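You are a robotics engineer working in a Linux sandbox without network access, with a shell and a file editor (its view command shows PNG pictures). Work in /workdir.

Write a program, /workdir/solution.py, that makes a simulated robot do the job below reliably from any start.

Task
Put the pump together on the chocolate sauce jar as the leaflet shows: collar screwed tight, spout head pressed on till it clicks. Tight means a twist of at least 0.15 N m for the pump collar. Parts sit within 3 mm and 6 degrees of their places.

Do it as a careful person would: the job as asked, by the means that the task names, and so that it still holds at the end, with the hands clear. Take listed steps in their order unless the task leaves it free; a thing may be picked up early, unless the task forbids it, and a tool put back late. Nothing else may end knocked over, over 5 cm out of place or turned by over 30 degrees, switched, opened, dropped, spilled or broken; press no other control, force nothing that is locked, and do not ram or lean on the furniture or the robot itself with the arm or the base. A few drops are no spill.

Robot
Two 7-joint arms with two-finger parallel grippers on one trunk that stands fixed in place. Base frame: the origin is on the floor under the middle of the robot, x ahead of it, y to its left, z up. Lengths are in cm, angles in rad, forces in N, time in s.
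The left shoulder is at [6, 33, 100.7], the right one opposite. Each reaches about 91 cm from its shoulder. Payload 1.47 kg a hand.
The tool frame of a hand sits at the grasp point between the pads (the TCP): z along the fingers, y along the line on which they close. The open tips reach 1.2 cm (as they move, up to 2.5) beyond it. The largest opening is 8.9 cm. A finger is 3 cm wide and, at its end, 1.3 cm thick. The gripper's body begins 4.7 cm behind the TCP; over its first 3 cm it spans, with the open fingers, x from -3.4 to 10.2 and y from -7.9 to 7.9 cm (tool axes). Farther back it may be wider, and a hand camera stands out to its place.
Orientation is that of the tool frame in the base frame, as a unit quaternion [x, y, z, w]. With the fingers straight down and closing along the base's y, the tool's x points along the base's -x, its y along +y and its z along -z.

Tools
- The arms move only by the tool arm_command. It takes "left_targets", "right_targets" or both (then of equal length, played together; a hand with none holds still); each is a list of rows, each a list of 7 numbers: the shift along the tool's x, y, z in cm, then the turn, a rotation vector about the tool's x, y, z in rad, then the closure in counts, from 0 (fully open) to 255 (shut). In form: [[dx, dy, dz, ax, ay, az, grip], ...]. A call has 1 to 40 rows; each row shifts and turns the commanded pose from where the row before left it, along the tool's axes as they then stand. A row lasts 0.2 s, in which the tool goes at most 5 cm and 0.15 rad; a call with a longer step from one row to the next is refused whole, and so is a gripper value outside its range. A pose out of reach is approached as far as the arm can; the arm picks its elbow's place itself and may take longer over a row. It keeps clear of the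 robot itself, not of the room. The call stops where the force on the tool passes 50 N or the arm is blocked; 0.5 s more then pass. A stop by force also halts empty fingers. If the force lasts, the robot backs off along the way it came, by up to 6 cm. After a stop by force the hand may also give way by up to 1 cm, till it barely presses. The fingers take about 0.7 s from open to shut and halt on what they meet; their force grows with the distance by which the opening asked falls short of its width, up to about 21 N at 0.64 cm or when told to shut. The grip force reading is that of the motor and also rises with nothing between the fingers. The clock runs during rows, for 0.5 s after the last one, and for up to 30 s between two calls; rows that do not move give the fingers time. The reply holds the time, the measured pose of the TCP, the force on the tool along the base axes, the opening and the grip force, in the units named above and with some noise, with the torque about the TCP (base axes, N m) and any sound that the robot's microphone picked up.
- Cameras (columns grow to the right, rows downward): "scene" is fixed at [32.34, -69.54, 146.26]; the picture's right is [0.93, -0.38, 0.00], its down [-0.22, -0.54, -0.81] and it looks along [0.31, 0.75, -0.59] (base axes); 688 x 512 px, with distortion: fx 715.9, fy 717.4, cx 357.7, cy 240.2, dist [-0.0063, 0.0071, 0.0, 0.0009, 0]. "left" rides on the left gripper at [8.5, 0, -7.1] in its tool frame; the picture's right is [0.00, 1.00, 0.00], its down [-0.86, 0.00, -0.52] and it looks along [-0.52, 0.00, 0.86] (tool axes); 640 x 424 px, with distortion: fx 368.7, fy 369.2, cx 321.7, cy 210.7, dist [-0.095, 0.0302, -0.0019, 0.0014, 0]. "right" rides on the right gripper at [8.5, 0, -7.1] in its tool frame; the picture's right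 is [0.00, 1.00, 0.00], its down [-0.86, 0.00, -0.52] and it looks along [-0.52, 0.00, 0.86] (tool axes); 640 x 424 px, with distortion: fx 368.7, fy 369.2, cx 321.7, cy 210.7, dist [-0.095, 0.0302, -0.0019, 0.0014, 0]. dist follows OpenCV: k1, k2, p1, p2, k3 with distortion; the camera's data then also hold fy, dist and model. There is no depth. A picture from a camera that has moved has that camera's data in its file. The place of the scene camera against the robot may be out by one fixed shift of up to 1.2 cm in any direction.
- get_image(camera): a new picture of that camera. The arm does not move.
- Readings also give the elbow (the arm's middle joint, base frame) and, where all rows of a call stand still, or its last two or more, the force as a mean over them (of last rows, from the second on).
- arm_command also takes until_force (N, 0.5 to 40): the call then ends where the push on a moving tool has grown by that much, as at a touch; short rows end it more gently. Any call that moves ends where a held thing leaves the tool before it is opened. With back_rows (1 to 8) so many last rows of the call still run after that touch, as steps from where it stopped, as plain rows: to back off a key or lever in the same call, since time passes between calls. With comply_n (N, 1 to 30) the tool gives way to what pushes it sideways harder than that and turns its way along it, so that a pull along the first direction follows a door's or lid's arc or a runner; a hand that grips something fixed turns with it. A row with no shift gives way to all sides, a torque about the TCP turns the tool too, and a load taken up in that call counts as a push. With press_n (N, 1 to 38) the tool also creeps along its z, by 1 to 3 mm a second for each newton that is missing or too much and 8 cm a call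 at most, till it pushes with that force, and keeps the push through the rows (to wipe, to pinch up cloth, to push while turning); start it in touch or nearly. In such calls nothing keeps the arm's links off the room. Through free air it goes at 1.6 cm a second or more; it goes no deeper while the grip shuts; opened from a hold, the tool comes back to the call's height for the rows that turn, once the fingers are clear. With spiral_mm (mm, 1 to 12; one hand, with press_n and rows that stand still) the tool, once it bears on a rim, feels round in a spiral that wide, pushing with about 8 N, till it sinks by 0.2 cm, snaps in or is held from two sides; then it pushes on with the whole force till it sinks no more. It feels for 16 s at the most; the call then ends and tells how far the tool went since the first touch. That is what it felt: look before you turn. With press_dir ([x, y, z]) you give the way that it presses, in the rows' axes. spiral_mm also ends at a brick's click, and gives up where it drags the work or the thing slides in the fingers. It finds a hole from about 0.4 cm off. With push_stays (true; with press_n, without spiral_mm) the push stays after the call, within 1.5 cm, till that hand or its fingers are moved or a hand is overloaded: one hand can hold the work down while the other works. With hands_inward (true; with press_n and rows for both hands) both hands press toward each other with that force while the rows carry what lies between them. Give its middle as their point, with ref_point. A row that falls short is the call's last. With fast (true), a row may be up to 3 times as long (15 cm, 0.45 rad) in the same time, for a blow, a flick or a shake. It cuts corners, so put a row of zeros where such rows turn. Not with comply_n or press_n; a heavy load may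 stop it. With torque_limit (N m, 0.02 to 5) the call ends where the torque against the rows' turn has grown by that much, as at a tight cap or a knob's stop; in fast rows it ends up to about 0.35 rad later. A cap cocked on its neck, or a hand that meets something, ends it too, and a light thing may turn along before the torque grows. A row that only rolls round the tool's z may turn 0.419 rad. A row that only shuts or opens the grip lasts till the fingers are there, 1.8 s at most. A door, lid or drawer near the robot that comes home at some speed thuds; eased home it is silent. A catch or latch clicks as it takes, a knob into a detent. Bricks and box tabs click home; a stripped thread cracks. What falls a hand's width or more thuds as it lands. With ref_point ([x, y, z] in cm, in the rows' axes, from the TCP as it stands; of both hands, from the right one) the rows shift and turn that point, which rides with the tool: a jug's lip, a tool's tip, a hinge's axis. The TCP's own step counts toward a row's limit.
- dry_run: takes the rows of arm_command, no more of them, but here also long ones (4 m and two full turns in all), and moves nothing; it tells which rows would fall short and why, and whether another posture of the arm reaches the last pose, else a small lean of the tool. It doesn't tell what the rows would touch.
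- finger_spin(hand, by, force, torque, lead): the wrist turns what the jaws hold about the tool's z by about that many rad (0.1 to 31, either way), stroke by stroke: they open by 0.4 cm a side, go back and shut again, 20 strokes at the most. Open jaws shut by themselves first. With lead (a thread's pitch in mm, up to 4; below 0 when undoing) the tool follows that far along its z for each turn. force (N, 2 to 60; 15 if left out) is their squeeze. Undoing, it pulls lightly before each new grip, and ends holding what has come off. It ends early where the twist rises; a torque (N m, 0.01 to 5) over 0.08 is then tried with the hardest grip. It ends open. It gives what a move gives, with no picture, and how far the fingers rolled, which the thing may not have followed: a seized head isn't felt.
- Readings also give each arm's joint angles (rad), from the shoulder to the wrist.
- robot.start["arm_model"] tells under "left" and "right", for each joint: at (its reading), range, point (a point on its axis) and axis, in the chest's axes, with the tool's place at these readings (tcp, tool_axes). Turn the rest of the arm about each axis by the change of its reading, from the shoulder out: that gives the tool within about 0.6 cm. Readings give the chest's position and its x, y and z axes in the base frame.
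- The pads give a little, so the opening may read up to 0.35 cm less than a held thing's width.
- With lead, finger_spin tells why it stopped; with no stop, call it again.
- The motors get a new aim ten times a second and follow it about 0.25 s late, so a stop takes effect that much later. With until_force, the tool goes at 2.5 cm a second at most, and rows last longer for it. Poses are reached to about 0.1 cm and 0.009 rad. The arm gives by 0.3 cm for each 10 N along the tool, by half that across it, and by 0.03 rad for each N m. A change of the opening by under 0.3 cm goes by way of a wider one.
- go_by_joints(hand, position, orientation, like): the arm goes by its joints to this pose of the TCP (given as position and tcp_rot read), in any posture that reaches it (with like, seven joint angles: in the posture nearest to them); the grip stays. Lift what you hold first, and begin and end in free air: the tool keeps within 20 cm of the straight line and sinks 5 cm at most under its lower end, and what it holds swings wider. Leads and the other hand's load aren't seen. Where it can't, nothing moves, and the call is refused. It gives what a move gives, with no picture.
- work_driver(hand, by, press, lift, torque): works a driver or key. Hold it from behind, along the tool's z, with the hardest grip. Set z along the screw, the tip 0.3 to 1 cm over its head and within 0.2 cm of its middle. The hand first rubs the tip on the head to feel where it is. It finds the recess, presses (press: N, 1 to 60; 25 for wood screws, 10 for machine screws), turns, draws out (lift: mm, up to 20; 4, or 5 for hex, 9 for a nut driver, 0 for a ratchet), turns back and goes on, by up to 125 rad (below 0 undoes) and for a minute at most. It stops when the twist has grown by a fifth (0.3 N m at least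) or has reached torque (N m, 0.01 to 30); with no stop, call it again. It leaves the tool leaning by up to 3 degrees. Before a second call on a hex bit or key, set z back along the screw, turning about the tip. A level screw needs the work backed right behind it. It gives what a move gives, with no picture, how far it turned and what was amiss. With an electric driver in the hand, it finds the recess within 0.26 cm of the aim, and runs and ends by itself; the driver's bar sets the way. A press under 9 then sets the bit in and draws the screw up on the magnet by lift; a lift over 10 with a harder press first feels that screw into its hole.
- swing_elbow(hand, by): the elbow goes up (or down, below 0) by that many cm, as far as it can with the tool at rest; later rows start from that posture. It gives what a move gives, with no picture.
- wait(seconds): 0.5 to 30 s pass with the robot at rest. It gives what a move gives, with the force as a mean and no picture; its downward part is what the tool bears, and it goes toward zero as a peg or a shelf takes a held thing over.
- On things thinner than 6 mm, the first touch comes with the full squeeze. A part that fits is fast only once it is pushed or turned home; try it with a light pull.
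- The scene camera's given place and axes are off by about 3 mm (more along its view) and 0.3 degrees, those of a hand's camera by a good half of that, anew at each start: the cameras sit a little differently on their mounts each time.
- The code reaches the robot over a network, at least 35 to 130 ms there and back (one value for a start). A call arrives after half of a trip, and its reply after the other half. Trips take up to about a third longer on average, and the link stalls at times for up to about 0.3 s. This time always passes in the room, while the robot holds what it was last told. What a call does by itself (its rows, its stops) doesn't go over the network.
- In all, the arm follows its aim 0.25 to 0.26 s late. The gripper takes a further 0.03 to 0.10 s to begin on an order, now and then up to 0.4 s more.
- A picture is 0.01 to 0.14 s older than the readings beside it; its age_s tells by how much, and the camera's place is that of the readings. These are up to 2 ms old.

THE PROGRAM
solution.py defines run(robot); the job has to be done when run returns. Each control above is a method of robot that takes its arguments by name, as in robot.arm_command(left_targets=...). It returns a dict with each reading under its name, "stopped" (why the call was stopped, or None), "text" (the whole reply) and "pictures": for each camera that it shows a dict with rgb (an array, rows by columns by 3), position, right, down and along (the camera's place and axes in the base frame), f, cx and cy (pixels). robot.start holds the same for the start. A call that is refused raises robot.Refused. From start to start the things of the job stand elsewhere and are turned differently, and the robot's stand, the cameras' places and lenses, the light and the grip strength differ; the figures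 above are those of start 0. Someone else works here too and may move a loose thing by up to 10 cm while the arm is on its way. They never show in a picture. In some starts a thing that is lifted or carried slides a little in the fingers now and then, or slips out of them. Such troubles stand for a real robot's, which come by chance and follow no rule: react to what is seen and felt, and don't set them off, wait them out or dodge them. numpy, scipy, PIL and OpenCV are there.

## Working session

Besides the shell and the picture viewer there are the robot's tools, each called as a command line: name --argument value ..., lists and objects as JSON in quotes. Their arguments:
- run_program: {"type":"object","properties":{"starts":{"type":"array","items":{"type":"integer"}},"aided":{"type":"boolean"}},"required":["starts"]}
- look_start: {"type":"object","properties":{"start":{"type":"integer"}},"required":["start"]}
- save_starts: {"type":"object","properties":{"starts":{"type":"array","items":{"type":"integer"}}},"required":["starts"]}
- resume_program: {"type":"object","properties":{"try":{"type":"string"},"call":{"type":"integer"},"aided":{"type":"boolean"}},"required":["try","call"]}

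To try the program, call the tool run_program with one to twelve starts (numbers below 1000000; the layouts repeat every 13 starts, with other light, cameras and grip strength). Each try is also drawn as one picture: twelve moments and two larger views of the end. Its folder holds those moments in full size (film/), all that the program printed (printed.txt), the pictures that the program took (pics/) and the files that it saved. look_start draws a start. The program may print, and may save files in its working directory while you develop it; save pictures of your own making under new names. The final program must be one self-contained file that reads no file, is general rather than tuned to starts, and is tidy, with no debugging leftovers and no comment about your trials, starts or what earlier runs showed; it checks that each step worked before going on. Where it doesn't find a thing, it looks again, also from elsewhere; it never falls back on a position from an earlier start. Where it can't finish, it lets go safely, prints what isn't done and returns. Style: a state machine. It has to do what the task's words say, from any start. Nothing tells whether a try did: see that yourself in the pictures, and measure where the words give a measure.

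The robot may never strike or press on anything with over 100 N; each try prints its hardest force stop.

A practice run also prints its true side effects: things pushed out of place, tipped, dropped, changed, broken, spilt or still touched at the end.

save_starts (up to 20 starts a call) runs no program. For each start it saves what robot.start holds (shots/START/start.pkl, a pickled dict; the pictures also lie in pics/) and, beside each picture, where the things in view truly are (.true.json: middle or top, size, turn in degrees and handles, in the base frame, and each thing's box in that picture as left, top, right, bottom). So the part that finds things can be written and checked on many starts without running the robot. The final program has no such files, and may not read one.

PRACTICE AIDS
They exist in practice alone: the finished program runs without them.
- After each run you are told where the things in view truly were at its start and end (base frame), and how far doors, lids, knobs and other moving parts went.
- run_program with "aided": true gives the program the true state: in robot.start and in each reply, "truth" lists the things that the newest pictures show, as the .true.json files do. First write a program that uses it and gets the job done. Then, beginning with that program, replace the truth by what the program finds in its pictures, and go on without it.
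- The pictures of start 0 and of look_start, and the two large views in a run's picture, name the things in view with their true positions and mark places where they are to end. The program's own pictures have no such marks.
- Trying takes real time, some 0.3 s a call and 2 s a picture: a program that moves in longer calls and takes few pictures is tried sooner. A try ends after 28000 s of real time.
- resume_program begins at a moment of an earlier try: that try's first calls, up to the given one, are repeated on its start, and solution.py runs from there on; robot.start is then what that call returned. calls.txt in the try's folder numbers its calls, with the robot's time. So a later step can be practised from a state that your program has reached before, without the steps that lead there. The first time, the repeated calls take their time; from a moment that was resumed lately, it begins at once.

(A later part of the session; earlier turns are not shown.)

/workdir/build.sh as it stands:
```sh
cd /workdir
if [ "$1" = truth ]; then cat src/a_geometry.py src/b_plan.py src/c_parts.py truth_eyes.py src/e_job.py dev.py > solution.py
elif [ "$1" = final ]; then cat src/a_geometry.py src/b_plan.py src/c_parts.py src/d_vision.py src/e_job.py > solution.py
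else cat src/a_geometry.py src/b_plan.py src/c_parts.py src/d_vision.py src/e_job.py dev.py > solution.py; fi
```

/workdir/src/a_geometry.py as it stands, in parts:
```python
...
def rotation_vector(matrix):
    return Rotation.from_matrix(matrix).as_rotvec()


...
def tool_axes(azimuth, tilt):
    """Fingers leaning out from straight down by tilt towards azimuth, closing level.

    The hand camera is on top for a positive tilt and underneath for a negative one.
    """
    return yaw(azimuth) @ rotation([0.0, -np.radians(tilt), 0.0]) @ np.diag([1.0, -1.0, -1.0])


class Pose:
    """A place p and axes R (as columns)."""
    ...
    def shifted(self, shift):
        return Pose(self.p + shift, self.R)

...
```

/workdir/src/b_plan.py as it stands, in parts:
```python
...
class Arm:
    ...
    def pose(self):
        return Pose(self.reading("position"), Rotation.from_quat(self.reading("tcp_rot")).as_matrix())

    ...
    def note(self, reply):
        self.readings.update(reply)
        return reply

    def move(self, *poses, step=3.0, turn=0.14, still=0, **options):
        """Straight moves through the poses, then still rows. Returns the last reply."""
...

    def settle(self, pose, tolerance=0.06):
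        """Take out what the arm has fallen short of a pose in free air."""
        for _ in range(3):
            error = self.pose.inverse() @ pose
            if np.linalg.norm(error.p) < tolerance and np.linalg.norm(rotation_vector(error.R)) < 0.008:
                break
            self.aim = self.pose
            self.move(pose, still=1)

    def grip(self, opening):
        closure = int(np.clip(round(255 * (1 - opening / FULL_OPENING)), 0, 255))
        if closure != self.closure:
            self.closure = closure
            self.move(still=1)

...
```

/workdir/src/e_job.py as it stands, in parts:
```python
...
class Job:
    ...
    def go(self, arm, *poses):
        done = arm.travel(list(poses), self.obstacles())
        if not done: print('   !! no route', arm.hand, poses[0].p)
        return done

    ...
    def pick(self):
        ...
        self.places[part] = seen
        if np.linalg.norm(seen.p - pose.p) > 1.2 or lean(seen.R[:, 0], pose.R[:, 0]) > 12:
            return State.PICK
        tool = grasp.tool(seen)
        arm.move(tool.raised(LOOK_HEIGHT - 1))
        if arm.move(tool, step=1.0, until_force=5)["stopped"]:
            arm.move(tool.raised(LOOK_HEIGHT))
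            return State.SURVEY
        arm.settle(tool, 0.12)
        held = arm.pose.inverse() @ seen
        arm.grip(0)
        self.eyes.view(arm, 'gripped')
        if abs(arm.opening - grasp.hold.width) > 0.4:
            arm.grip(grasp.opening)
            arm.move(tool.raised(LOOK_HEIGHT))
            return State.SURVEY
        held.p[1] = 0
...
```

```bash
cd /workdir; grep -v 'go_by' runs/024_start1/trace.txt | cut -c1-200 | sed 's/ M \[[^]]*\]//' | awk 'NR>22' | head -170; grep -c 'other posture' runs/024_start1/trace.txt
```

```text
  #82 t=95.0 arm_c l 1  [ 42.    41.87 106.92] az 0.0 tilt 30.1 F [0.0, -0.3, -0.1] w 5.83 0.0
  #92 t=107.3 arm_c l 1  [63.56 33.22 84.77] az 155.0 tilt 16.9 F [-0.2, 0.0, -0.7] w 5.83 0.0
grasp left 0.76 Hold(tilt=70, height=12.0, depth=1.2, width=3.55, cost=0.5) 0 5.75
  #93 pic 8 left near
  #94 t=108.1 arm_c l 1  [63.6 33.2 83.8] az 155.0 tilt 16.9 F [0.7, 0.1, 0.2] w 5.83 0.0
  #95 t=111.1 arm_c l 6 {'until_force': 5} [63.54 33.29 77.85] az 155.0 tilt 16.9 F [-0.6, 0.4, 0.4] w 5.83 0.0
  #96 t=112.0 arm_c l 2  [63.68 33.09 77.75] az 155.0 tilt 16.9 F [-0.4, 0.5, -0.6] w 5.83 0.1
  #97 t=113.0 arm_c l 2  [63.56 33.25 77.77] az 155.0 tilt 16.9 F [0.1, -0.3, -0.7] w 5.83 0.0
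  #98 t=114.2 arm_c l 1  [63.56 33.25 77.77] az 155.0 tilt 17.1 F [0.4, 1.5, -0.4] w 3.56 27.9
  #99 pic 9 left gripped
  #100 t=115.8 arm_c l 5  [63.47 33.18 82.12] az 154.9 tilt 17.1 F [0.1, 1.2, -0.6] w 3.56 28.3
  #101 pic 10 left lifted
STATE CARRY barrel
  #105 t=121.8 arm_c l 1  [ 68.48   3.84 105.16] az -25.0 tilt 70.1 F [0.0, 0.0, -1.1] w 3.56 28.3
  #106 pic 11 left target
  #107 t=123.0 arm_c l 3  [ 73.61   1.53 102.43] az -25.0 tilt 70.2 F [0.8, -1.2, -0.5] w 3.56 27.3
  #115 t=133.4 arm_c r 1  [ 68.52 -11.83  93.57] az 65.0 tilt 87.9 F [0.2, 0.4, -0.5] w 8.88 0.0
  #116 pic 12 right side
  #117 pic 13 left over
STATE INSERT barrel
  #118 t=134.5 arm_c l 2  [ 73.58   1.51 101.92] az -25.0 tilt 70.0 F [0.7, 0.2, 1.1] w 3.56 27.8
  #119 t=135.4 arm_c l 2  [ 73.48   1.46 101.83] az -25.0 tilt 70.1 F [0.2, 0.3, -0.9] w 3.56 27.6
  #120 t=136.4 arm_c l 2  [ 73.44   1.54 101.92] az -25.0 tilt 70.0 F [0.2, -0.3, -0.2] w 3.56 28.0
  #121 t=137.3 arm_c l 2  [ 73.54   1.41 101.95] az -25.0 tilt 70.1 F [0.0, 0.3, 0.0] w 3.56 27.8
  #122 t=143.3 arm_c l 27 {'until_force': 4} [73.68  1.37 91.36] az -25.1 tilt 70.1 F [-1.2, -0.5, -0.3] w 3.56 28.0
lowest 3.900000000000036 4.059171546259265
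  #123 t=144.3 arm_c l 1  [73.68  1.37 91.37] az -25.1 tilt 70.1 F [0.6, -0.7, 0.2] w 5.74 0.1
  #124 t=145.3 arm_c l 2  [73.89  1.46 95.22] az -25.2 tilt 70.0 F [0.1, -0.9, 0.6] w 5.74 0.1
STATE CHECK barrel
  #125 t=147.0 arm_c l 5  [65.06  5.23 97.77] az -25.1 tilt 75.0 F [-0.2, -0.1, -0.1] w 5.74 0.0
  #126 pic 14 left check
STATE PICK spring
  #134 t=157.0 arm_c r 1  [ 42.   -41.98 106.84] az 0.0 tilt 29.8 F [0.3, -0.7, 0.1] w 8.88 0.2
  #135 t=158.4 arm_c l 1  [65.11  5.23 97.71] az -25.1 tilt 75.2 F [0.9, -0.2, 0.3] w 3.95 0.1
  #136 t=161.6 arm_c l 11  [68.74 19.21 86.31] az 259.8 tilt 45.1 F [0.0, -0.9, 0.0] w 3.95 0.0
grasp left 0.0 Hold(tilt=45, height=4.4, depth=0, width=1.77, cost=0.0) 260 3.97
  #137 pic 15 left near
  #138 t=162.4 arm_c l 1  [68.7  19.15 85.35] az 259.7 tilt 45.1 F [0.4, -1.0, 0.2] w 3.95 0.1
  #139 t=165.4 arm_c l 6 {'until_force': 5} [68.7  19.19 79.28] az 259.8 tilt 45.0 F [-0.5, 0.1, -0.6] w 3.95 0.0
  #140 t=166.3 arm_c l 2  [68.39 19.3  79.17] az 259.9 tilt 44.7 F [-0.8, 0.0, 0.1] w 3.95 0.1
  #141 t=167.5 arm_c l 1  [68.39 19.3  79.17] az 259.9 tilt 44.7 F [-0.3, -1.1, -0.3] w 1.77 27.9
  #142 pic 16 left gripped INHAND ('spring', array([-1.67, -0.02,  1.68]), 0) ('lunger', array([3.  , 0.12, 3.21]), 0)
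  #143 t=169.1 arm_c l 5  [68.32 19.39 83.75] az 259.8 tilt 44.5 F [-0.2, -0.4, 0.8] w 1.77 27.6
  #144 pic 17 left lifted INHAND ('spring', array([-1.65,  0.02,  1.67]), 0)
STATE CARRY spring
  #145 t=171.3 arm_c l 4  [68.42 19.09 91.68] az 259.8 tilt 44.9 F [0.1, -0.2, 0.5] w 1.77 27.6
  #151 t=178.6 arm_c l 1  [69.53  3.32 98.06] az -25.3 tilt 44.7 F [0.9, -0.5, -0.1] w 1.77 27.9
  #152 pic 18 left target INHAND ('spring', array([-1.67,  0.03,  1.66]), 0)
  #153 t=179.8 arm_c l 3  [74.5   0.91 95.28] az -24.9 tilt 44.7 F [-0.2, -0.1, 0.8] w 1.77 28.3
  #161 t=188.9 arm_c r 1  [ 68.48 -11.79  94.6 ] az 64.8 tilt 88.2 F [1.1, 0.4, -0.1] w 8.88 0.1
  #162 pic 19 right side INHAND ('spring', array([-1.71, -0.02,  1.68]), 0)
  #163 pic 20 left over INHAND ('spring', array([-1.71, -0.02,  1.68]), 0)
STATE INSERT spring
  #164 t=190.0 arm_c l 2  [74.44  0.94 94.75] az -24.8 tilt 44.6 F [0.6, 0.0, -0.5] w 1.77 27.6
  #165 t=190.9 arm_c l 2  [74.56  1.05 94.85] az -25.4 tilt 44.6 F [-0.5, 0.9, -0.1] w 1.77 28.4
  #166 t=191.9 arm_c l 2  [74.64  0.92 94.88] az -24.9 tilt 44.7 F [1.9, -0.1, -0.7] w 1.77 27.6
  #167 t=192.9 arm_c l 2  [74.5   0.96 94.79] az -24.8 tilt 44.6 F [0.0, 1.2, -0.7] w 1.77 28.2
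  #168 t=194.4 arm_c l 5 {'until_force': 4} [74.51  1.19 92.74] az -24.8 tilt 44.6 F [-0.9, 0.6, -0.4] w 1.77 28.0
lowest 13.600000000000005 13.540102734760424
  #169 t=195.4 arm_c l 1  [74.52  1.2  92.74] az -25.3 tilt 44.7 F [-0.1, 0.0, 0.4] w 3.91 0.1
  #170 t=196.4 arm_c l 2  [74.6   1.24 96.79] az -25.2 tilt 44.6 F [0.4, -0.2, -0.7] w 3.91 0.0
STATE CHECK spring
  #177 t=204.5 arm_c l 1  [64.96  5.47 97.58] az -25.1 tilt 75.0 F [-0.9, -0.7, -0.8] w 3.91 0.2
  #178 pic 21 left check
STATE PICK plunger
  #186 t=215.4 arm_c r 1  [ 42.06 -42.   106.77] az 0.3 tilt 29.9 F [0.3, -0.5, 0.1] w 8.88 0.1
  #187 t=216.4 arm_c l 1  [64.88  5.5  97.58] az -25.1 tilt 75.0 F [0.4, -0.2, 0.0] w 3.35 0.0
  #188 t=218.5 arm_c l 6  [67.35 15.1  89.28] az 0.0 tilt 44.7 F [0.3, 0.0, -0.2] w 3.35 0.0
grasp left 0.0 Hold(tilt=45, height=7.6, depth=0, width=1.13, cost=0.0) 0 3.33
  #189 pic 22 left near
  #190 t=219.3 arm_c l 1  [67.28 14.96 88.32] az -0.1 tilt 44.7 F [0.2, 0.3, 0.6] w 3.35 0.1
  #191 t=222.2 arm_c l 6 {'until_force': 5} [67.43 15.06 82.37] az -0.1 tilt 44.7 F [0.5, 0.6, 0.3] w 3.35 0.0
  #192 t=223.2 arm_c l 1  [67.43 15.07 82.34] az -0.1 tilt 44.7 F [0.1, -0.3, -0.1] w 1.18 27.5
  #193 pic 23 left gripped INHAND ('lunger', array([-2.23, -0.03,  2.35]), 0)
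  #194 t=224.8 arm_c l 5  [67.44 15.03 86.84] az -0.1 tilt 44.7 F [-0.8, -0.2, -1.0] w 1.18 28.0
  #195 pic 24 left lifted INHAND ('lunger', array([-2.31,  0.03,  2.42]), 0)
STATE CARRY plunger
  #196 t=226.4 arm_c l 2  [67.38 15.02 90.75] az -0.1 tilt 44.9 F [-0.2, 0.9, -0.3] w 1.18 28.2
  #204 t=235.9 arm_c l 1  [ 69.48   3.35 101.26] az -25.0 tilt 44.6 F [-0.2, -0.6, -0.3] w 1.15 27.6
  #205 pic 25 left target INHAND ('lunger', array([-2.26,  0.05,  2.35]), 0)
  #206 t=237.2 arm_c l 3  [74.32  0.79 98.47] az -25.1 tilt 44.7 F [0.3, 0.2, -0.4] w 1.14 27.9
  #214 t=247.8 arm_c r 1  [ 68.49 -11.85  94.6 ] az 65.0 tilt 88.2 F [0.2, -0.2, -0.5] w 8.88 0.0
  #215 pic 26 right side INHAND ('lunger', array([-2.3 ,  0.01,  2.41]), 0)
  #216 pic 27 left over INHAND ('lunger', array([-2.3 ,  0.01,  2.41]), 0)
STATE INSERT plunger
  #217 t=249.0 arm_c l 2  [74.5   0.8  98.02] az -25.0 tilt 44.6 F [-0.6, 0.2, -0.6] w 1.12 28.2
  #218 t=250.1 arm_c l 2  [74.37  1.19 97.97] az -25.0 tilt 44.6 F [-0.3, -0.1, 1.2] w 1.14 27.6
  #219 t=251.1 arm_c l 2  [74.44  1.04 97.98] az -25.2 tilt 44.6 F [0.4, 0.5, -0.1] w 1.19 28.2
  #220 t=253.6 arm_c l 10 {'until_force': 4} [74.5   1.06 94.23] az -25.0 tilt 44.6 F [-0.9, 0.0, 4.2] w 1.13 28.1
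lowest 11.600000000000012 11.850035196856012
  #221 t=254.6 arm_c l 1  [74.55  1.08 94.  ] az -25.2 tilt 44.8 F [0.4, 0.2, 0.0] w 3.42 0.3
  #222 t=255.5 arm_c l 2  [74.47  0.99 97.99] az -25.1 tilt 44.7 F [-0.1, 0.8, -0.3] w 3.42 0.0
STATE CHECK plunger
  #223 t=256.9 arm_c l 2  [ 74.4    0.98 101.94] az -25.1 tilt 44.8 F [-0.3, 0.8, -0.7] w 3.42 0.0
  #230 t=264.5 arm_c l 3  [64.91  5.53 97.65] az -25.0 tilt 75.1 F [-0.7, -0.3, 0.0] w 3.42 0.0
  #231 pic 28 left check
STATE PICK collar
  #239 t=275.6 arm_c r 1  [ 41.96 -41.97 106.77] az 0.2 tilt 29.8 F [-0.4, -0.4, 0.2] w 8.88 0.1
  #240 t=276.8 arm_c l 1  [64.91  5.52 97.64] az -25.0 tilt 75.1 F [0.4, -0.2, -0.4] w 6.99 0.1
  #241 t=278.9 arm_c l 6  [61.77 12.18 85.03] az -0.3 tilt 44.0 F [-0.7, 0.5, -0.2] w 6.96 0.0
grasp left 0.0 Hold(tilt=44, height=3.2, depth=0, width=4.75, cost=0.0) 0 6.95
  #242 pic 29 left near
  #243 t=279.8 arm_c l 1  [61.76 12.2  83.99] az -0.3 tilt 44.0 F [0.2, 0.3, -0.2] w 7.02 0.0
  #244 t=282.8 arm_c l 6 {'until_force': 5} [61.66 12.2  78.  ] az -0.3 tilt 44.0 F [-0.2, 0.2, 0.7] w 7.02 0.1
  #245 t=284.4 arm_c l 1  [61.66 12.22 77.99] az -0.3 tilt 44.0 F [-0.2, 0.3, 0.2] w 4.69 28.6
  #246 pic 30 left gripped INHAND ('collar', array([-1.22,  0.02,  1.17]), 0)
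  #247 t=286.1 arm_c l 5  [61.54 12.3  82.45] az -0.3 tilt 44.0 F [0.4, -0.3, -0.4] w 4.69 28.1
  #248 pic 31 left lifted INHAND ('collar', array([-1.25, -0.  ,  1.23]), 0)
STATE CARRY collar
  #255 t=294.7 arm_c l 1  [ 69.6    3.28 102.44] az -25.2 tilt 44.0 F [1.0, 0.1, 0.9] w 4.69 27.8
  #256 pic 32 left target INHAND ('collar', array([-1.28,  0.02,  1.18]), 0)
  #257 t=296.1 arm_c l 3  [74.49  0.84 99.66] az -25.0 tilt 44.1 F [0.0, -0.6, 0.2] w 4.69 27.5
  #265 t=305.2 arm_c r 1  [ 68.46 -11.74 100.1 ] az 64.7 tilt 88.1 F [0.1, 0.7, -0.3] w 8.88 0.1
  #266 pic 33 right side INHAND ('collar', array([-1.31, -0.02,  1.17]), 0)
  #267 pic 34 left over INHAND ('collar', array([-1.31, -0.02,  1.17]), 0)
STATE INSERT collar
  #268 t=306.3 arm_c l 2  [74.48  0.94 99.11] az -25.0 tilt 44.1 F [-0.3, 0.2, -0.9] w 4.69 28.0
  #269 t=307.3 arm_c l 2  [74.67  0.9  99.18] az -25.0 tilt 44.1 F [1.0, -0.1, 0.4] w 4.69 27.6
  #270 t=308.3 arm_c l 2  [74.61  0.99 99.06] az -25.0 tilt 44.1 F [0.3, 0.1, -0.9] w 4.69 27.0
  #271 t=311.0 arm_c l 11 {'until_force': 4} [74.6   0.89 94.8 ] az -25.1 tilt 44.1 F [0.4, -0.4, -0.8] w 4.69 27.9
  #272 t=314.3 arm_c l 15 {'until_force': 4} [74.55  0.98 91.48] az -25.1 tilt 44.2 F [0.1, -0.4, 0.9] w 4.69 27.5 stopped in row 14 (left hand): the force on the tool changed 
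STATE SCREW collar
engaged at 13.479761901967066
  #273 t=316.3 arm_c l 7  [74.53  0.95 91.46] az -55.2 tilt 43.9 F [-0.3, -0.3, 2.2] w 4.69 27.7
  #274 t=317.4 arm_c l 1  [74.53  0.95 91.36] az -55.1 tilt 43.8 F [-1.0, 0.7, 0.3] w 6.59 0.1
  #275 t=320.2 arm_c l 11  [74.53  1.11 91.51] az 20.0 tilt 42.5 F [0.5, -0.1, 0.1] w 6.59 0.1
  #276 pic 35 left stroke
  #277 t=321.2 arm_c l 2  [74.45  1.   91.43] az 19.9 tilt 43.1 F [-0.2, -0.2, 0.7] w 6.59 0.0
  #278 t=322.9 arm_c l 1  [74.45  1.02 91.44] az 19.9 tilt 43.1 F [-0.3, 0.2, -0.1] w 4.77 27.4
  #279 t=326.6 arm_c l 16 {'torque_limit': 0.13} [74.43  1.04 91.37] az -70.3 tilt 43.2 F [3.5, -0.9, 0.2] w 4.77 27.9
  #280 t=327.6 arm_c l 1  [74.45  1.06 91.48] az -70.3 tilt 43.2 F [0.7, -0.3, -0.5] w 6.53 0.0
  #281 t=330.8 arm_c l 13  [74.53  1.02 91.38] az 20.0 tilt 42.8 F [0.0, -0.3, -0.5] w 6.53 0.0
  #282 t=332.4 arm_c l 1  [74.52  0.99 91.38] az 20.0 tilt 42.8 F [-0.1, 0.5, 0.4] w 4.76 27.8
  #283 t=336.2 arm_c l 16 {'torque_limit': 0.13} [74.48  0.92 91.3 ] az -70.5 tilt 43.3 F [-3.1, -0.4, 0.1] w 4.76 28.0
  #284 t=337.2 arm_c l 1  [74.67  1.02 91.43] az -70.0 tilt 43.2 F [0.5, 0.1, -0.4] w 6.55 0.1
  #285 t=340.3 arm_c l 13  [74.57  1.05 91.4 ] az 19.6 tilt 43.2 F [0.3, -0.1, 0.5] w 6.55 0.1
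  #286 t=341.3 arm_c l 2  [74.42  0.98 91.32] az 20.2 tilt 42.7 F [0.3, -0.2, -0.9] w 6.55 0.1
  #287 t=343.0 arm_c l 1  [74.42  0.97 91.32] az 20.1 tilt 42.6 F [0.1, 0.8, 1.9] w 4.77 27.5
  #288 t=346.7 arm_c l 16 {'torque_limit': 0.13} [74.44  0.93 91.24] az -69.9 tilt 42.8 F [1.2, 0.9, -4.1] w 4.77 27.8
  #289 t=348.1 arm_c l 1  [74.45  0.92 91.27] az -69.9 tilt 42.8 F [0.1, -0.3, 0.0] w 6.53 0.1
  #290 t=351.3 arm_c l 13  [74.43  1.04 91.31] az 20.2 tilt 42.6 F [-0.5, 0.4, -0.4] w 6.53 0.0
  #291 t=352.3 arm_c l 2  [74.44  0.93 91.21] az 19.7 tilt 43.2 F [0.3, 0.1, -0.4] w 6.53 0.1
  #292 t=353.2 arm_c l 2  [74.53  1.04 91.21] az 20.1 tilt 42.7 F [-0.1, -0.4, 0.2] w 6.53 0.1
  #293 t=354.9 arm_c l 1  [74.54  0.96 91.24] az 19.9 tilt 42.7 F [2.6, -1.7, -0.1] w 4.77 27.5
  #294 t=358.7 arm_c l 16 {'torque_limit': 0.13} [74.41  0.91 91.2 ] az -70.0 tilt 43.1 F [-3.0, -1.2, 0.0] w 4.77 27.1
  #295 t=359.7 arm_c l 1  [74.57  1.06 91.21] az -70.0 tilt 43.1 F [0.0, 0.3, 0.1] w 6.57 0.0
  #296 t=362.9 arm_c l 13  [74.68  1.05 91.36] az 19.9 tilt 42.6 F [0.2, 0.7, -0.3] w 6.57 0.1
  #297 pic 36 left stroke
  #298 t=364.0 arm_c l 2  [74.29  1.03 91.11] az 20.4 tilt 43.2 F [-0.3, 0.2, -0.6] w 6.57 0.0
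  #299 t=364.9 arm_c l 2  [74.43  1.02 91.02] az 19.9 tilt 43.1 F [-0.7, -0.5, 1.0] w 6.57 0.0
  #300 t=365.9 arm_c l 2  [74.39  0.81 91.31] az 20.0 tilt 42.9 F [-0.2, -0.9, -0.5] w 6.57 0.1
  #301 t=367.6 arm_c l 1  [74.39  0.91 91.35] az 19.6 tilt 43.1 F [-3.2, 2.9, 1.4] w 4.71 27.4
  #302 t=371.4 arm_c l 16 {'torque_limit': 0.13} [74.29  0.83 91.26] az -70.4 tilt 42.8 F [-1.4, 0.6, -0.7] w 4.71 27.5
  #303 t=372.4 arm_c l 1  [74.41  0.84 91.31] az -70.3 tilt 43.0 F [0.6, 0.0, 0.2] w 6.57 0.1
  #304 t=375.6 arm_c l 13  [74.32  0.77 91.3 ] az 19.6 tilt 42.7 F [-0.7, 0.4, 0.1] w 6.57 0.0
  #305 t=376.5 arm_c l 2  [74.45  1.1  91.23] az 20.1 tilt 42.8 F [-0.3, 0.4, 0.1] w 6.57 0.0
  #306 t=377.5 arm_c l 2  [74.41  0.98 91.03] az 20.2 tilt 43.3 F [-0.4, 0.7, 0.4] w 6.57 0.1
  #307 t=378.4 arm_c l 2  [74.42  0.98 91.12] az 19.6 tilt 42.8 F [-1.1, -0.7, -0.8] w 6.57 0.0
  #308 t=379.9 arm_c l 1  [74.39  0.9  91.15] az 19.6 tilt 42.7 F [2.7, -3.0, -0.3] w 4.7 27.8
  #309 t=383.7 arm_c l 16 {'torque_limit': 0.13} [74.18  0.84 91.07] az -70.6 tilt 43.0 F [-2.8, 0.4, -0.3] w 4.7 27.1
  #310 t=384.6 arm_c l 1  [74.37  1.05 91.15] az -70.5 tilt 43.1 F [0.0, 0.9, -0.7] w 6.64 0.0
  #311 t=387.8 arm_c l 13  [74.41  0.95 90.99] az 19.6 tilt 42.7 F [0.0, 0.8, 0.0] w 6.64 0.0
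  #312 t=388.7 arm_c l 2  [74.37  1.06 91.1 ] az 20.0 tilt 43.1 F [-0.2, -0.4, -0.3] w 6.64 0.0
  #313 t=389.7 arm_c l 2  [74.45  1.   91.06] az 20.0 tilt 43.4 F [0.3, 0.5, -0.3] w 6.64 0.1
  #314 t=391.4 arm_c l 1  [74.44  1.02 91.06] az 20.1 tilt 43.0 F [0.2, -0.4, -0.1] w 4.67 28.2
  #315 t=395.1 arm_c l 16 {'torque_limit': 0.13} [74.21  0.76 91.02] az -70.5 tilt 43.4 F [-3.3, -3.0, 0.2] w 4.67 27.9
  #316 t=396.1 arm_c l 1  [74.41  1.   91.03] az -70.1 tilt 43.4 F [0.1, -0.7, 0.2] w 6.6 0.1
  #317 t=399.3 arm_c l 13  [74.36  0.96 91.13] az 20.1 tilt 42.8 F [-0.2, -0.3, 0.4] w 6.6 0.1
  #318 t=400.2 arm_c l 2  [74.49  0.91 90.9 ] az 20.0 tilt 42.8 F [0.0, 0.6, 0.2] w 6.6 0.0
  #319 t=401.2 arm_c l 2  [74.43  1.01 90.96] az 20.1 tilt 43.3 F [-0.5, 0.0, -0.3] w 6.6 0.1
6
```

View /workdir/runs/024_start1/film.png

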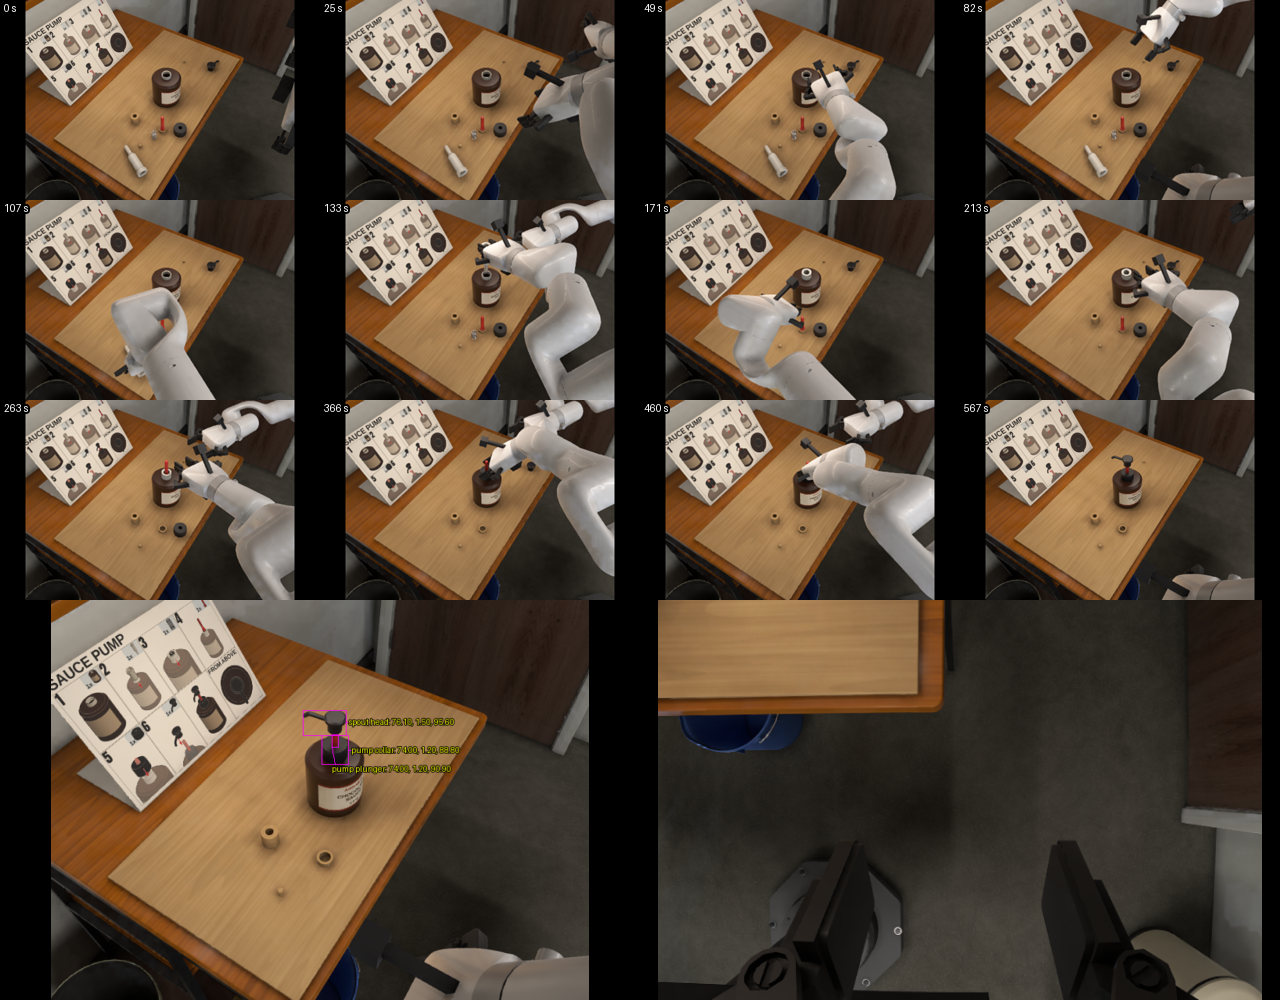

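```bash
cd /workdir; tail -42 runs/024_start1/trace.txt | grep -v go_by | cut -c1-200 | sed 's/ M \[[^]]*\]//' | head -24;  grep 'other posture' runs/024_start1/trace.txt | cut -c1-200; cat > t5.py <<'E'
def run(robot):
    J=Job(robot); arm=J.arms[0]
    P=Pose([72,3,100],tool_axes(-25,45))
    J.go(arm,Pose([50,19,106],tool_axes(0,38))); J.go(arm,P)
    def show(t):
        e=arm.pose.p-arm.aim.p; print('E',t,np.round(e,2),np.round(rotation_vector(arm.pose.R@arm.aim.R.T)*57.3,2),np.round(arm.q,3))
    show('arrive')
    for i in range(3): arm.move(still=2); show('still')
    for i in range(5): arm.move(arm.aim.shifted([0.03,0,0]),still=1); show('x.03')
    for i in range(5): arm.move(arm.aim.shifted([0,0,-.5]),still=1); show('z-.5')
    for i in range(5): arm.move(arm.aim.shifted([0,0,-.5]),step=.1,still=1); show('z-.5 slow')
    for i in range(4): arm.move(arm.aim.shifted([0,0,2*(-1)**i]),step=.4,still=1); show('z+-2')
    for i in range(4): arm.move(arm.aim.shifted([0,0,2*(-1)**i]),step=.4,until_force=4); show('z+-2 uf')
    for i in range(4): arm.move(arm.aim.shifted([0,.15*(-1)**i,0]),still=1); show('y+-.15')
    for i in range(3): arm.move(still=2); show('still')
    for i in range(3): arm.note(robot.wait(seconds=1)); show('wait')
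    for i in range(3): arm.grip(5+i); show('grip')
E
cat src/a_geometry.py src/b_plan.py src/c_parts.py truth_eyes.py src/e_job.py t5.py > solution.py
```

```text
  #406 t=523.0 arm_c l 1  [ 67.68  13.86 100.1 ] az -63.6 tilt 87.9 F [-0.3, 0.2, 0.0] w 6.56 0.0
  #407 t=524.0 arm_c l 1  [ 67.68  13.86 100.1 ] az -63.6 tilt 87.9 F [0.5, -0.3, 0.2] w 8.88 0.1
  #408 pic 43 left side INHAND ('t head', array([0.31, 0.68, 2.55]), 0)
  #409 pic 44 right over INHAND ('t head', array([0.31, 0.68, 2.55]), 0)
STATE INSERT spout head
  #410 t=525.1 arm_c r 2  [74.14  1.26 99.03] az 26.8 tilt 45.2 F [0.1, 0.0, 0.0] w 3.75 27.7
  #411 t=526.0 arm_c r 2  [74.23  1.2  99.01] az 26.7 tilt 45.4 F [0.2, 0.3, -0.6] w 3.75 27.5
STATE PRESS spout head
  #412 t=528.0 arm_c r 8 {'until_force': 4} [74.29  1.21 97.78] az 26.7 tilt 45.3 F [-0.4, 0.2, -0.5] w 3.75 27.9 stopped in row 7 (right hand): the force on the tool changed by 
  #413 t=531.0 arm_c r 12 {'press_n': 18} [74.2   1.3  97.06] az 26.9 tilt 46.3 F [-1.0, -1.5, 18.1] w 3.75 27.8 heard: snap
pressed to 19.13584362335999
  #414 t=532.4 arm_c r 1  [74.27  1.32 97.01] az 26.9 tilt 46.2 F [-0.4, 0.5, -0.3] w 6.02 0.0
  #415 t=533.5 arm_c r 2  [74.19  1.06 99.39] az 26.9 tilt 45.3 F [0.8, 0.0, -0.4] w 6.02 0.0
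STATE CHECK spout head
  #416 t=534.8 arm_c r 2  [ 74.24   1.15 103.52] az 26.9 tilt 45.1 F [-0.6, 0.5, -0.5] w 6.02 0.1
  #423 t=543.2 arm_c r 5  [64.64 -3.61 97.67] az 26.6 tilt 75.0 F [-0.3, -0.6, -0.1] w 6.02 0.1
  #424 pic 45 right check
  #433 t=553.5 arm_c r 1  [ 68.62   1.21 106.58] az -0.1 tilt 39.9 F [0.5, 0.7, -1.0] w 6.02 0.0
  #434 pic 46 right spout
  #442 t=562.8 arm_c l 1  [ 42.04  41.95 106.81] az -0.0 tilt 30.2 F [-0.5, 0.3, -0.7] w 8.88 0.1
  #443 t=567.2 arm_c r 18  [ 41.97 -42.1  106.78] az 0.1 tilt 29.8 F [0.1, -0.3, -1.0] w 6.02 0.1
  #18 t=23.5 go_by r 0  [ 44.43 -15.41 106.52] az 96.8 tilt 58.1 F [0.7, 0.1, 0.3] M [-0.06, 0.0, 0.01] w 8.88 0.0 q [-0.19 -0.01  1.09  2.   -0.88  1.67 -0.37] !! other posture
  #43 t=49.7 go_by l 0  [66.66  3.28 95.34] az -41.3 tilt 64.6 F [0.9, -0.1, 0.0] M [-0.01, 0.02, -0.02] w 8.87 0.1 q [-0.67  0.91  1.16  2.06 -0.3  -0.21 -0.22] !! other posture
  #251 t=290.2 go_by l 0  [65.53  7.87 92.46] az -21.8 tilt 48.6 F [-0.6, 0.3, 1.2] M [-0.02, -0.04, 0.0] w 4.69 28.0 q [-0.31  0.45  0.8   2.14  0.43 -0.16 -0.41] !! other posture
  #381 t=494.3 go_by r 0  [ 67.74 -15.71  95.14] az 30.8 tilt 61.5 F [-0.2, -0.7, -0.2] M [0.03, 0.03, 0.02] w 5.99 0.1 q [-0.85  0.83  1.    1.89 -1.76 -0.2   1.22] !! other posture
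  #421 t=540.6 go_by r 0  [ 66.12  -2.76 105.59] az 35.8 tilt 77.0 F [-0.3, -0.2, 0.4] M [-0.01, 0.05, -0.01] w 6.02 0.1 q [-0.64  0.89  1.45  2.12  0.37 -0.65 -1.  ] !! other posture
  #427 t=547.0 go_by r 0  [ 66.23  -1.72 101.09] az 44.5 tilt 65.5 F [-0.6, -0.8, 0.6] M [-0.01, 0.0, 0.03] w 6.02 0.0 q [-0.68  0.8   1.26  2.06 -0.1  -0.16 -0.4 ] !! other posture
```

run_program --starts '[1]' --aided true

```text
start 1: the program ran to its end; ended at 70 s after 52 calls; force stops 0; side effects: none; picture: runs/025_start1/film.png
truly, at the start (base frame, cm): pump barrel middle [69.2, 30.6, 76.3], turned -115.0 degrees; pump spring middle [68.4, 19.3, 76.8], turned -32.0 degrees; pump plunger middle [67.5, 15.0, 79.0], turned -90.0 degrees; pump collar middle [61.6, 12.2, 76.2], turned -50.0 degrees; spout head middle [65.7, -25.6, 76.3], turned -11.0 degrees
truly, at the end (base frame, cm): pump barrel middle [69.2, 30.6, 76.3], turned -115.0 degrees; pump spring middle [68.4, 19.3, 76.8], turned -32.0 degrees; pump plunger middle [67.5, 15.0, 79.0], turned -90.0 degrees; pump collar middle [61.6, 12.2, 76.2], turned -50.0 degrees; spout head middle [65.7, -25.6, 76.3], turned -11.0 degrees; chocolate sauce jar middle [74.5, 1.0, 81.7], turned -90.0 degrees; sauce pump board middle [78.5, 1.0, 76.1], turned -90.0 degrees; sauce pump leaflet middle [114.7, 3.8, 87.3], turned -90.0 degrees
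.873  0.829]
E z-.5 slow [ 0.08 -0.03  0.01] [ 0.02 -0.05 -0.11] [-0.559  1.199  1.491  1.637 -1.759  0.866  0.838]
E z-.5 slow [0.11 0.02 0.05] [-0.06  0.08 -0.16] [-0.559  1.203  1.482  1.637 -1.766  0.859  0.843]
E z-.5 slow [ 0.02 -0.07 -0.04] [-0.06  0.08 -0.16] [-0.557  1.206  1.473  1.642 -1.778  0.85   0.855]
E z-.5 slow [-0.03  0.01  0.02] [ 0.02 -0.05 -0.11] [-0.56   1.208  1.466  1.648 -1.785  0.843  0.86 ]
E z+-2 [ 0.16  0.04 -0.04] [ 0.02 -0.05 -0.11] [-0.56   1.203  1.503  1.632 -1.756  0.876  0.829]
E z+-2 [ 0.01 -0.06 -0.05] [ 0.02 -0.05 -0.11] [-0.559  1.215  1.47   1.646 -1.791  0.848  0.86 ]
E z+-2 [0.02 0.11 0.06] [ 0.02 -0.05 -0.11] [-0.564  1.187  1.494  1.637 -1.744  0.866  0.833]
E z+-2 [ 0.02 -0.04  0.07] [-0.06  0.08 -0.16] [-0.559  1.218  1.475  1.646 -1.792  0.853  0.857]
E z+-2 uf [-0.05 -0.02  0.05] [-0.06  0.08 -0.16] [-0.562  1.19   1.497  1.637 -1.749  0.869  0.834]
E z+-2 uf [-0.02 -0.06 -0.12] [-0.06  0.08 -0.16] [-0.559  1.223  1.475  1.649 -1.798  0.853  0.86 ]
E z+-2 uf [-0.02  0.   -0.04] [-0.06  0.08 -0.16] [-0.562  1.196  1.499  1.639 -1.754  0.871  0.836]
E z+-2 uf [ 0.09 -0.11  0.05] [ 0.02 -0.05 -0.11] [-0.553  1.21   1.466  1.642 -1.785  0.845  0.859]
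E y+-.15 [ 0.13 -0.1   0.02] [ 0.02 -0.05 -0.11] [-0.557  1.21   1.464  1.642 -1.784  0.843  0.857]
E y+-.15 [ 0.04 -0.02  0.07] [ 0.02 -0.05 -0.11] [-0.559  1.208  1.464  1.646 -1.785  0.843  0.859]
E y+-.15 [ 0.15 -0.11  0.05] [-0.06  0.08 -0.16] [-0.557  1.21   1.464  1.642 -1.784  0.843  0.857]
E y+-.15 [ 0.02 -0.02  0.05] [ 0.02 -0.05 -0.11] [-0.557  1.208  1.464  1.646 -1.784  0.843  0.86 ]
E still [ 0.03 -0.02  0.05] [ 0.02 -0.05 -0.11] [-0.557  1.208  1.464  1.646 -1.784  0.843  0.86 ]
E still [ 0.03 -0.02  0.05] [ 0.02 -0.05 -0.11] [-0.557  1.208  1.464  1.646 -1.784  0.843  0.86 ]
E still [ 0.03 -0.02  0.05] [ 0.02 -0.05 -0.11] [-0.557  1.208  1.464  1.646 -1.784  0.843  0.86 ]
E wait [ 0.03 -0.02  0.05] [ 0.02 -0.05 -0.11] [-0.557  1.208  1.464  1.646 -1.784  0.843  0.86 ]
E wait [ 0.03 -0.02  0.05] [ 0.02 -0.05 -0.11] [-0.557  1.208  1.464  1.646 -1.784  0.843  0.86 ]
E wait [ 0.03 -0.02  0.05] [ 0.02 -0.05 -0.11] [-0.557  1.208  1.464  1.646 -1.784  0.843  0.86 ]
E grip [ 0.03 -0.02  0.05] [ 0.02 -0.05 -0.11] [-0.557  1.208  1.464  1.646 -1.784  0.843  0.86 ]
E grip [ 0.03 -0.02  0.05] [ 0.02 -0.05 -0.11] [-0.557  1.208  1.464  1.646 -1.784  0.843  0.86 ]
E grip [ 0.03 -0.02  0.04] [ 0.02 -0.05 -0.11] [-0.557  1.208  1.464  1.646 -1.784  0.843  0.86 ]
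```

```bash
cd /workdir; grep '^E' runs/025_start1/printed.txt | cut -c1-130 | head -16
```

```text
E arrive [ 0.02 -0.09  0.05] [-0.03 -0.14  0.25] [-0.56   1.154  1.536  1.618 -1.696  0.906  0.812]
E still [ 0.   -0.09  0.06] [-0.07 -0.13  0.36] [-0.56   1.154  1.536  1.618 -1.696  0.906  0.812]
E still [ 0.01 -0.08  0.06] [-0.07 -0.13  0.36] [-0.56   1.154  1.536  1.618 -1.696  0.906  0.812]
E still [ 0.01 -0.08  0.06] [-0.07 -0.13  0.36] [-0.56   1.154  1.536  1.618 -1.696  0.906  0.812]
E x.03 [ 0.08 -0.02  0.05] [-0.13 -0.12  0.21] [-0.56   1.155  1.536  1.616 -1.696  0.906  0.81 ]
E x.03 [ 0.04 -0.02  0.06] [-0.07 -0.13  0.36] [-0.56   1.155  1.536  1.616 -1.696  0.906  0.81 ]
E x.03 [0.1  0.03 0.05] [-0.13 -0.12  0.21] [-0.559  1.155  1.534  1.613 -1.695  0.904  0.806]
E x.03 [0.07 0.03 0.06] [-0.07 -0.13  0.36] [-0.559  1.155  1.534  1.613 -1.695  0.904  0.806]
E x.03 [ 0.16 -0.02 -0.03] [-0.03 -0.14  0.25] [-0.555  1.157  1.531  1.606 -1.695  0.902  0.805]
E z-.5 [ 0.2  -0.05  0.05] [-0.1  -0.24  0.36] [-0.555  1.178  1.539  1.611 -1.717  0.911  0.808]
E z-.5 [ 0.12 -0.1   0.02] [-0.03 -0.14  0.25] [-0.555  1.18   1.531  1.616 -1.726  0.904  0.817]
E z-.5 [ 0.13 -0.07 -0.01] [ 0.08  0.05 -0.22] [-0.557  1.187  1.524  1.62  -1.728  0.895  0.81 ]
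E z-.5 [ 0.13 -0.08  0.07] [-0.06  0.08 -0.16] [-0.557  1.19   1.517  1.621 -1.735  0.888  0.817]
E z-.5 [ 0.03 -0.13 -0.02] [-0.06  0.08 -0.16] [-0.557  1.192  1.506  1.628 -1.745  0.88   0.827]
E z-.5 slow [0.13 0.   0.03] [ 0.02 -0.05 -0.11] [-0.559  1.196  1.499  1.632 -1.751  0.873  0.829]
E z-.5 slow [ 0.08 -0.03  0.01] [ 0.02 -0.05 -0.11] [-0.559  1.199  1.491  1.637 -1.759  0.866  0.838]
```

```bash
cd /workdir; python3 - <<'E'
s=open('src/b_plan.py').read()
s=s.replace("def settle(self, pose, tolerance=0.06):","def settle(self, pose, tolerance=0.15):")
s=s.replace("np.linalg.norm(rotation_vector(error.R)) < 0.008","np.linalg.norm(rotation_vector(error.R)) < 0.015")
open('src/b_plan.py','w').write(s)
s=open('src/e_job.py').read()
s=s.replace("arm.settle(tool, 0.12)","arm.settle(tool, 0.2)").replace(", 0.1)\n",", 0.2)\n")
open('src/e_job.py','w').write(s)
E
sh build.sh truth
```

```text
(no output)
```

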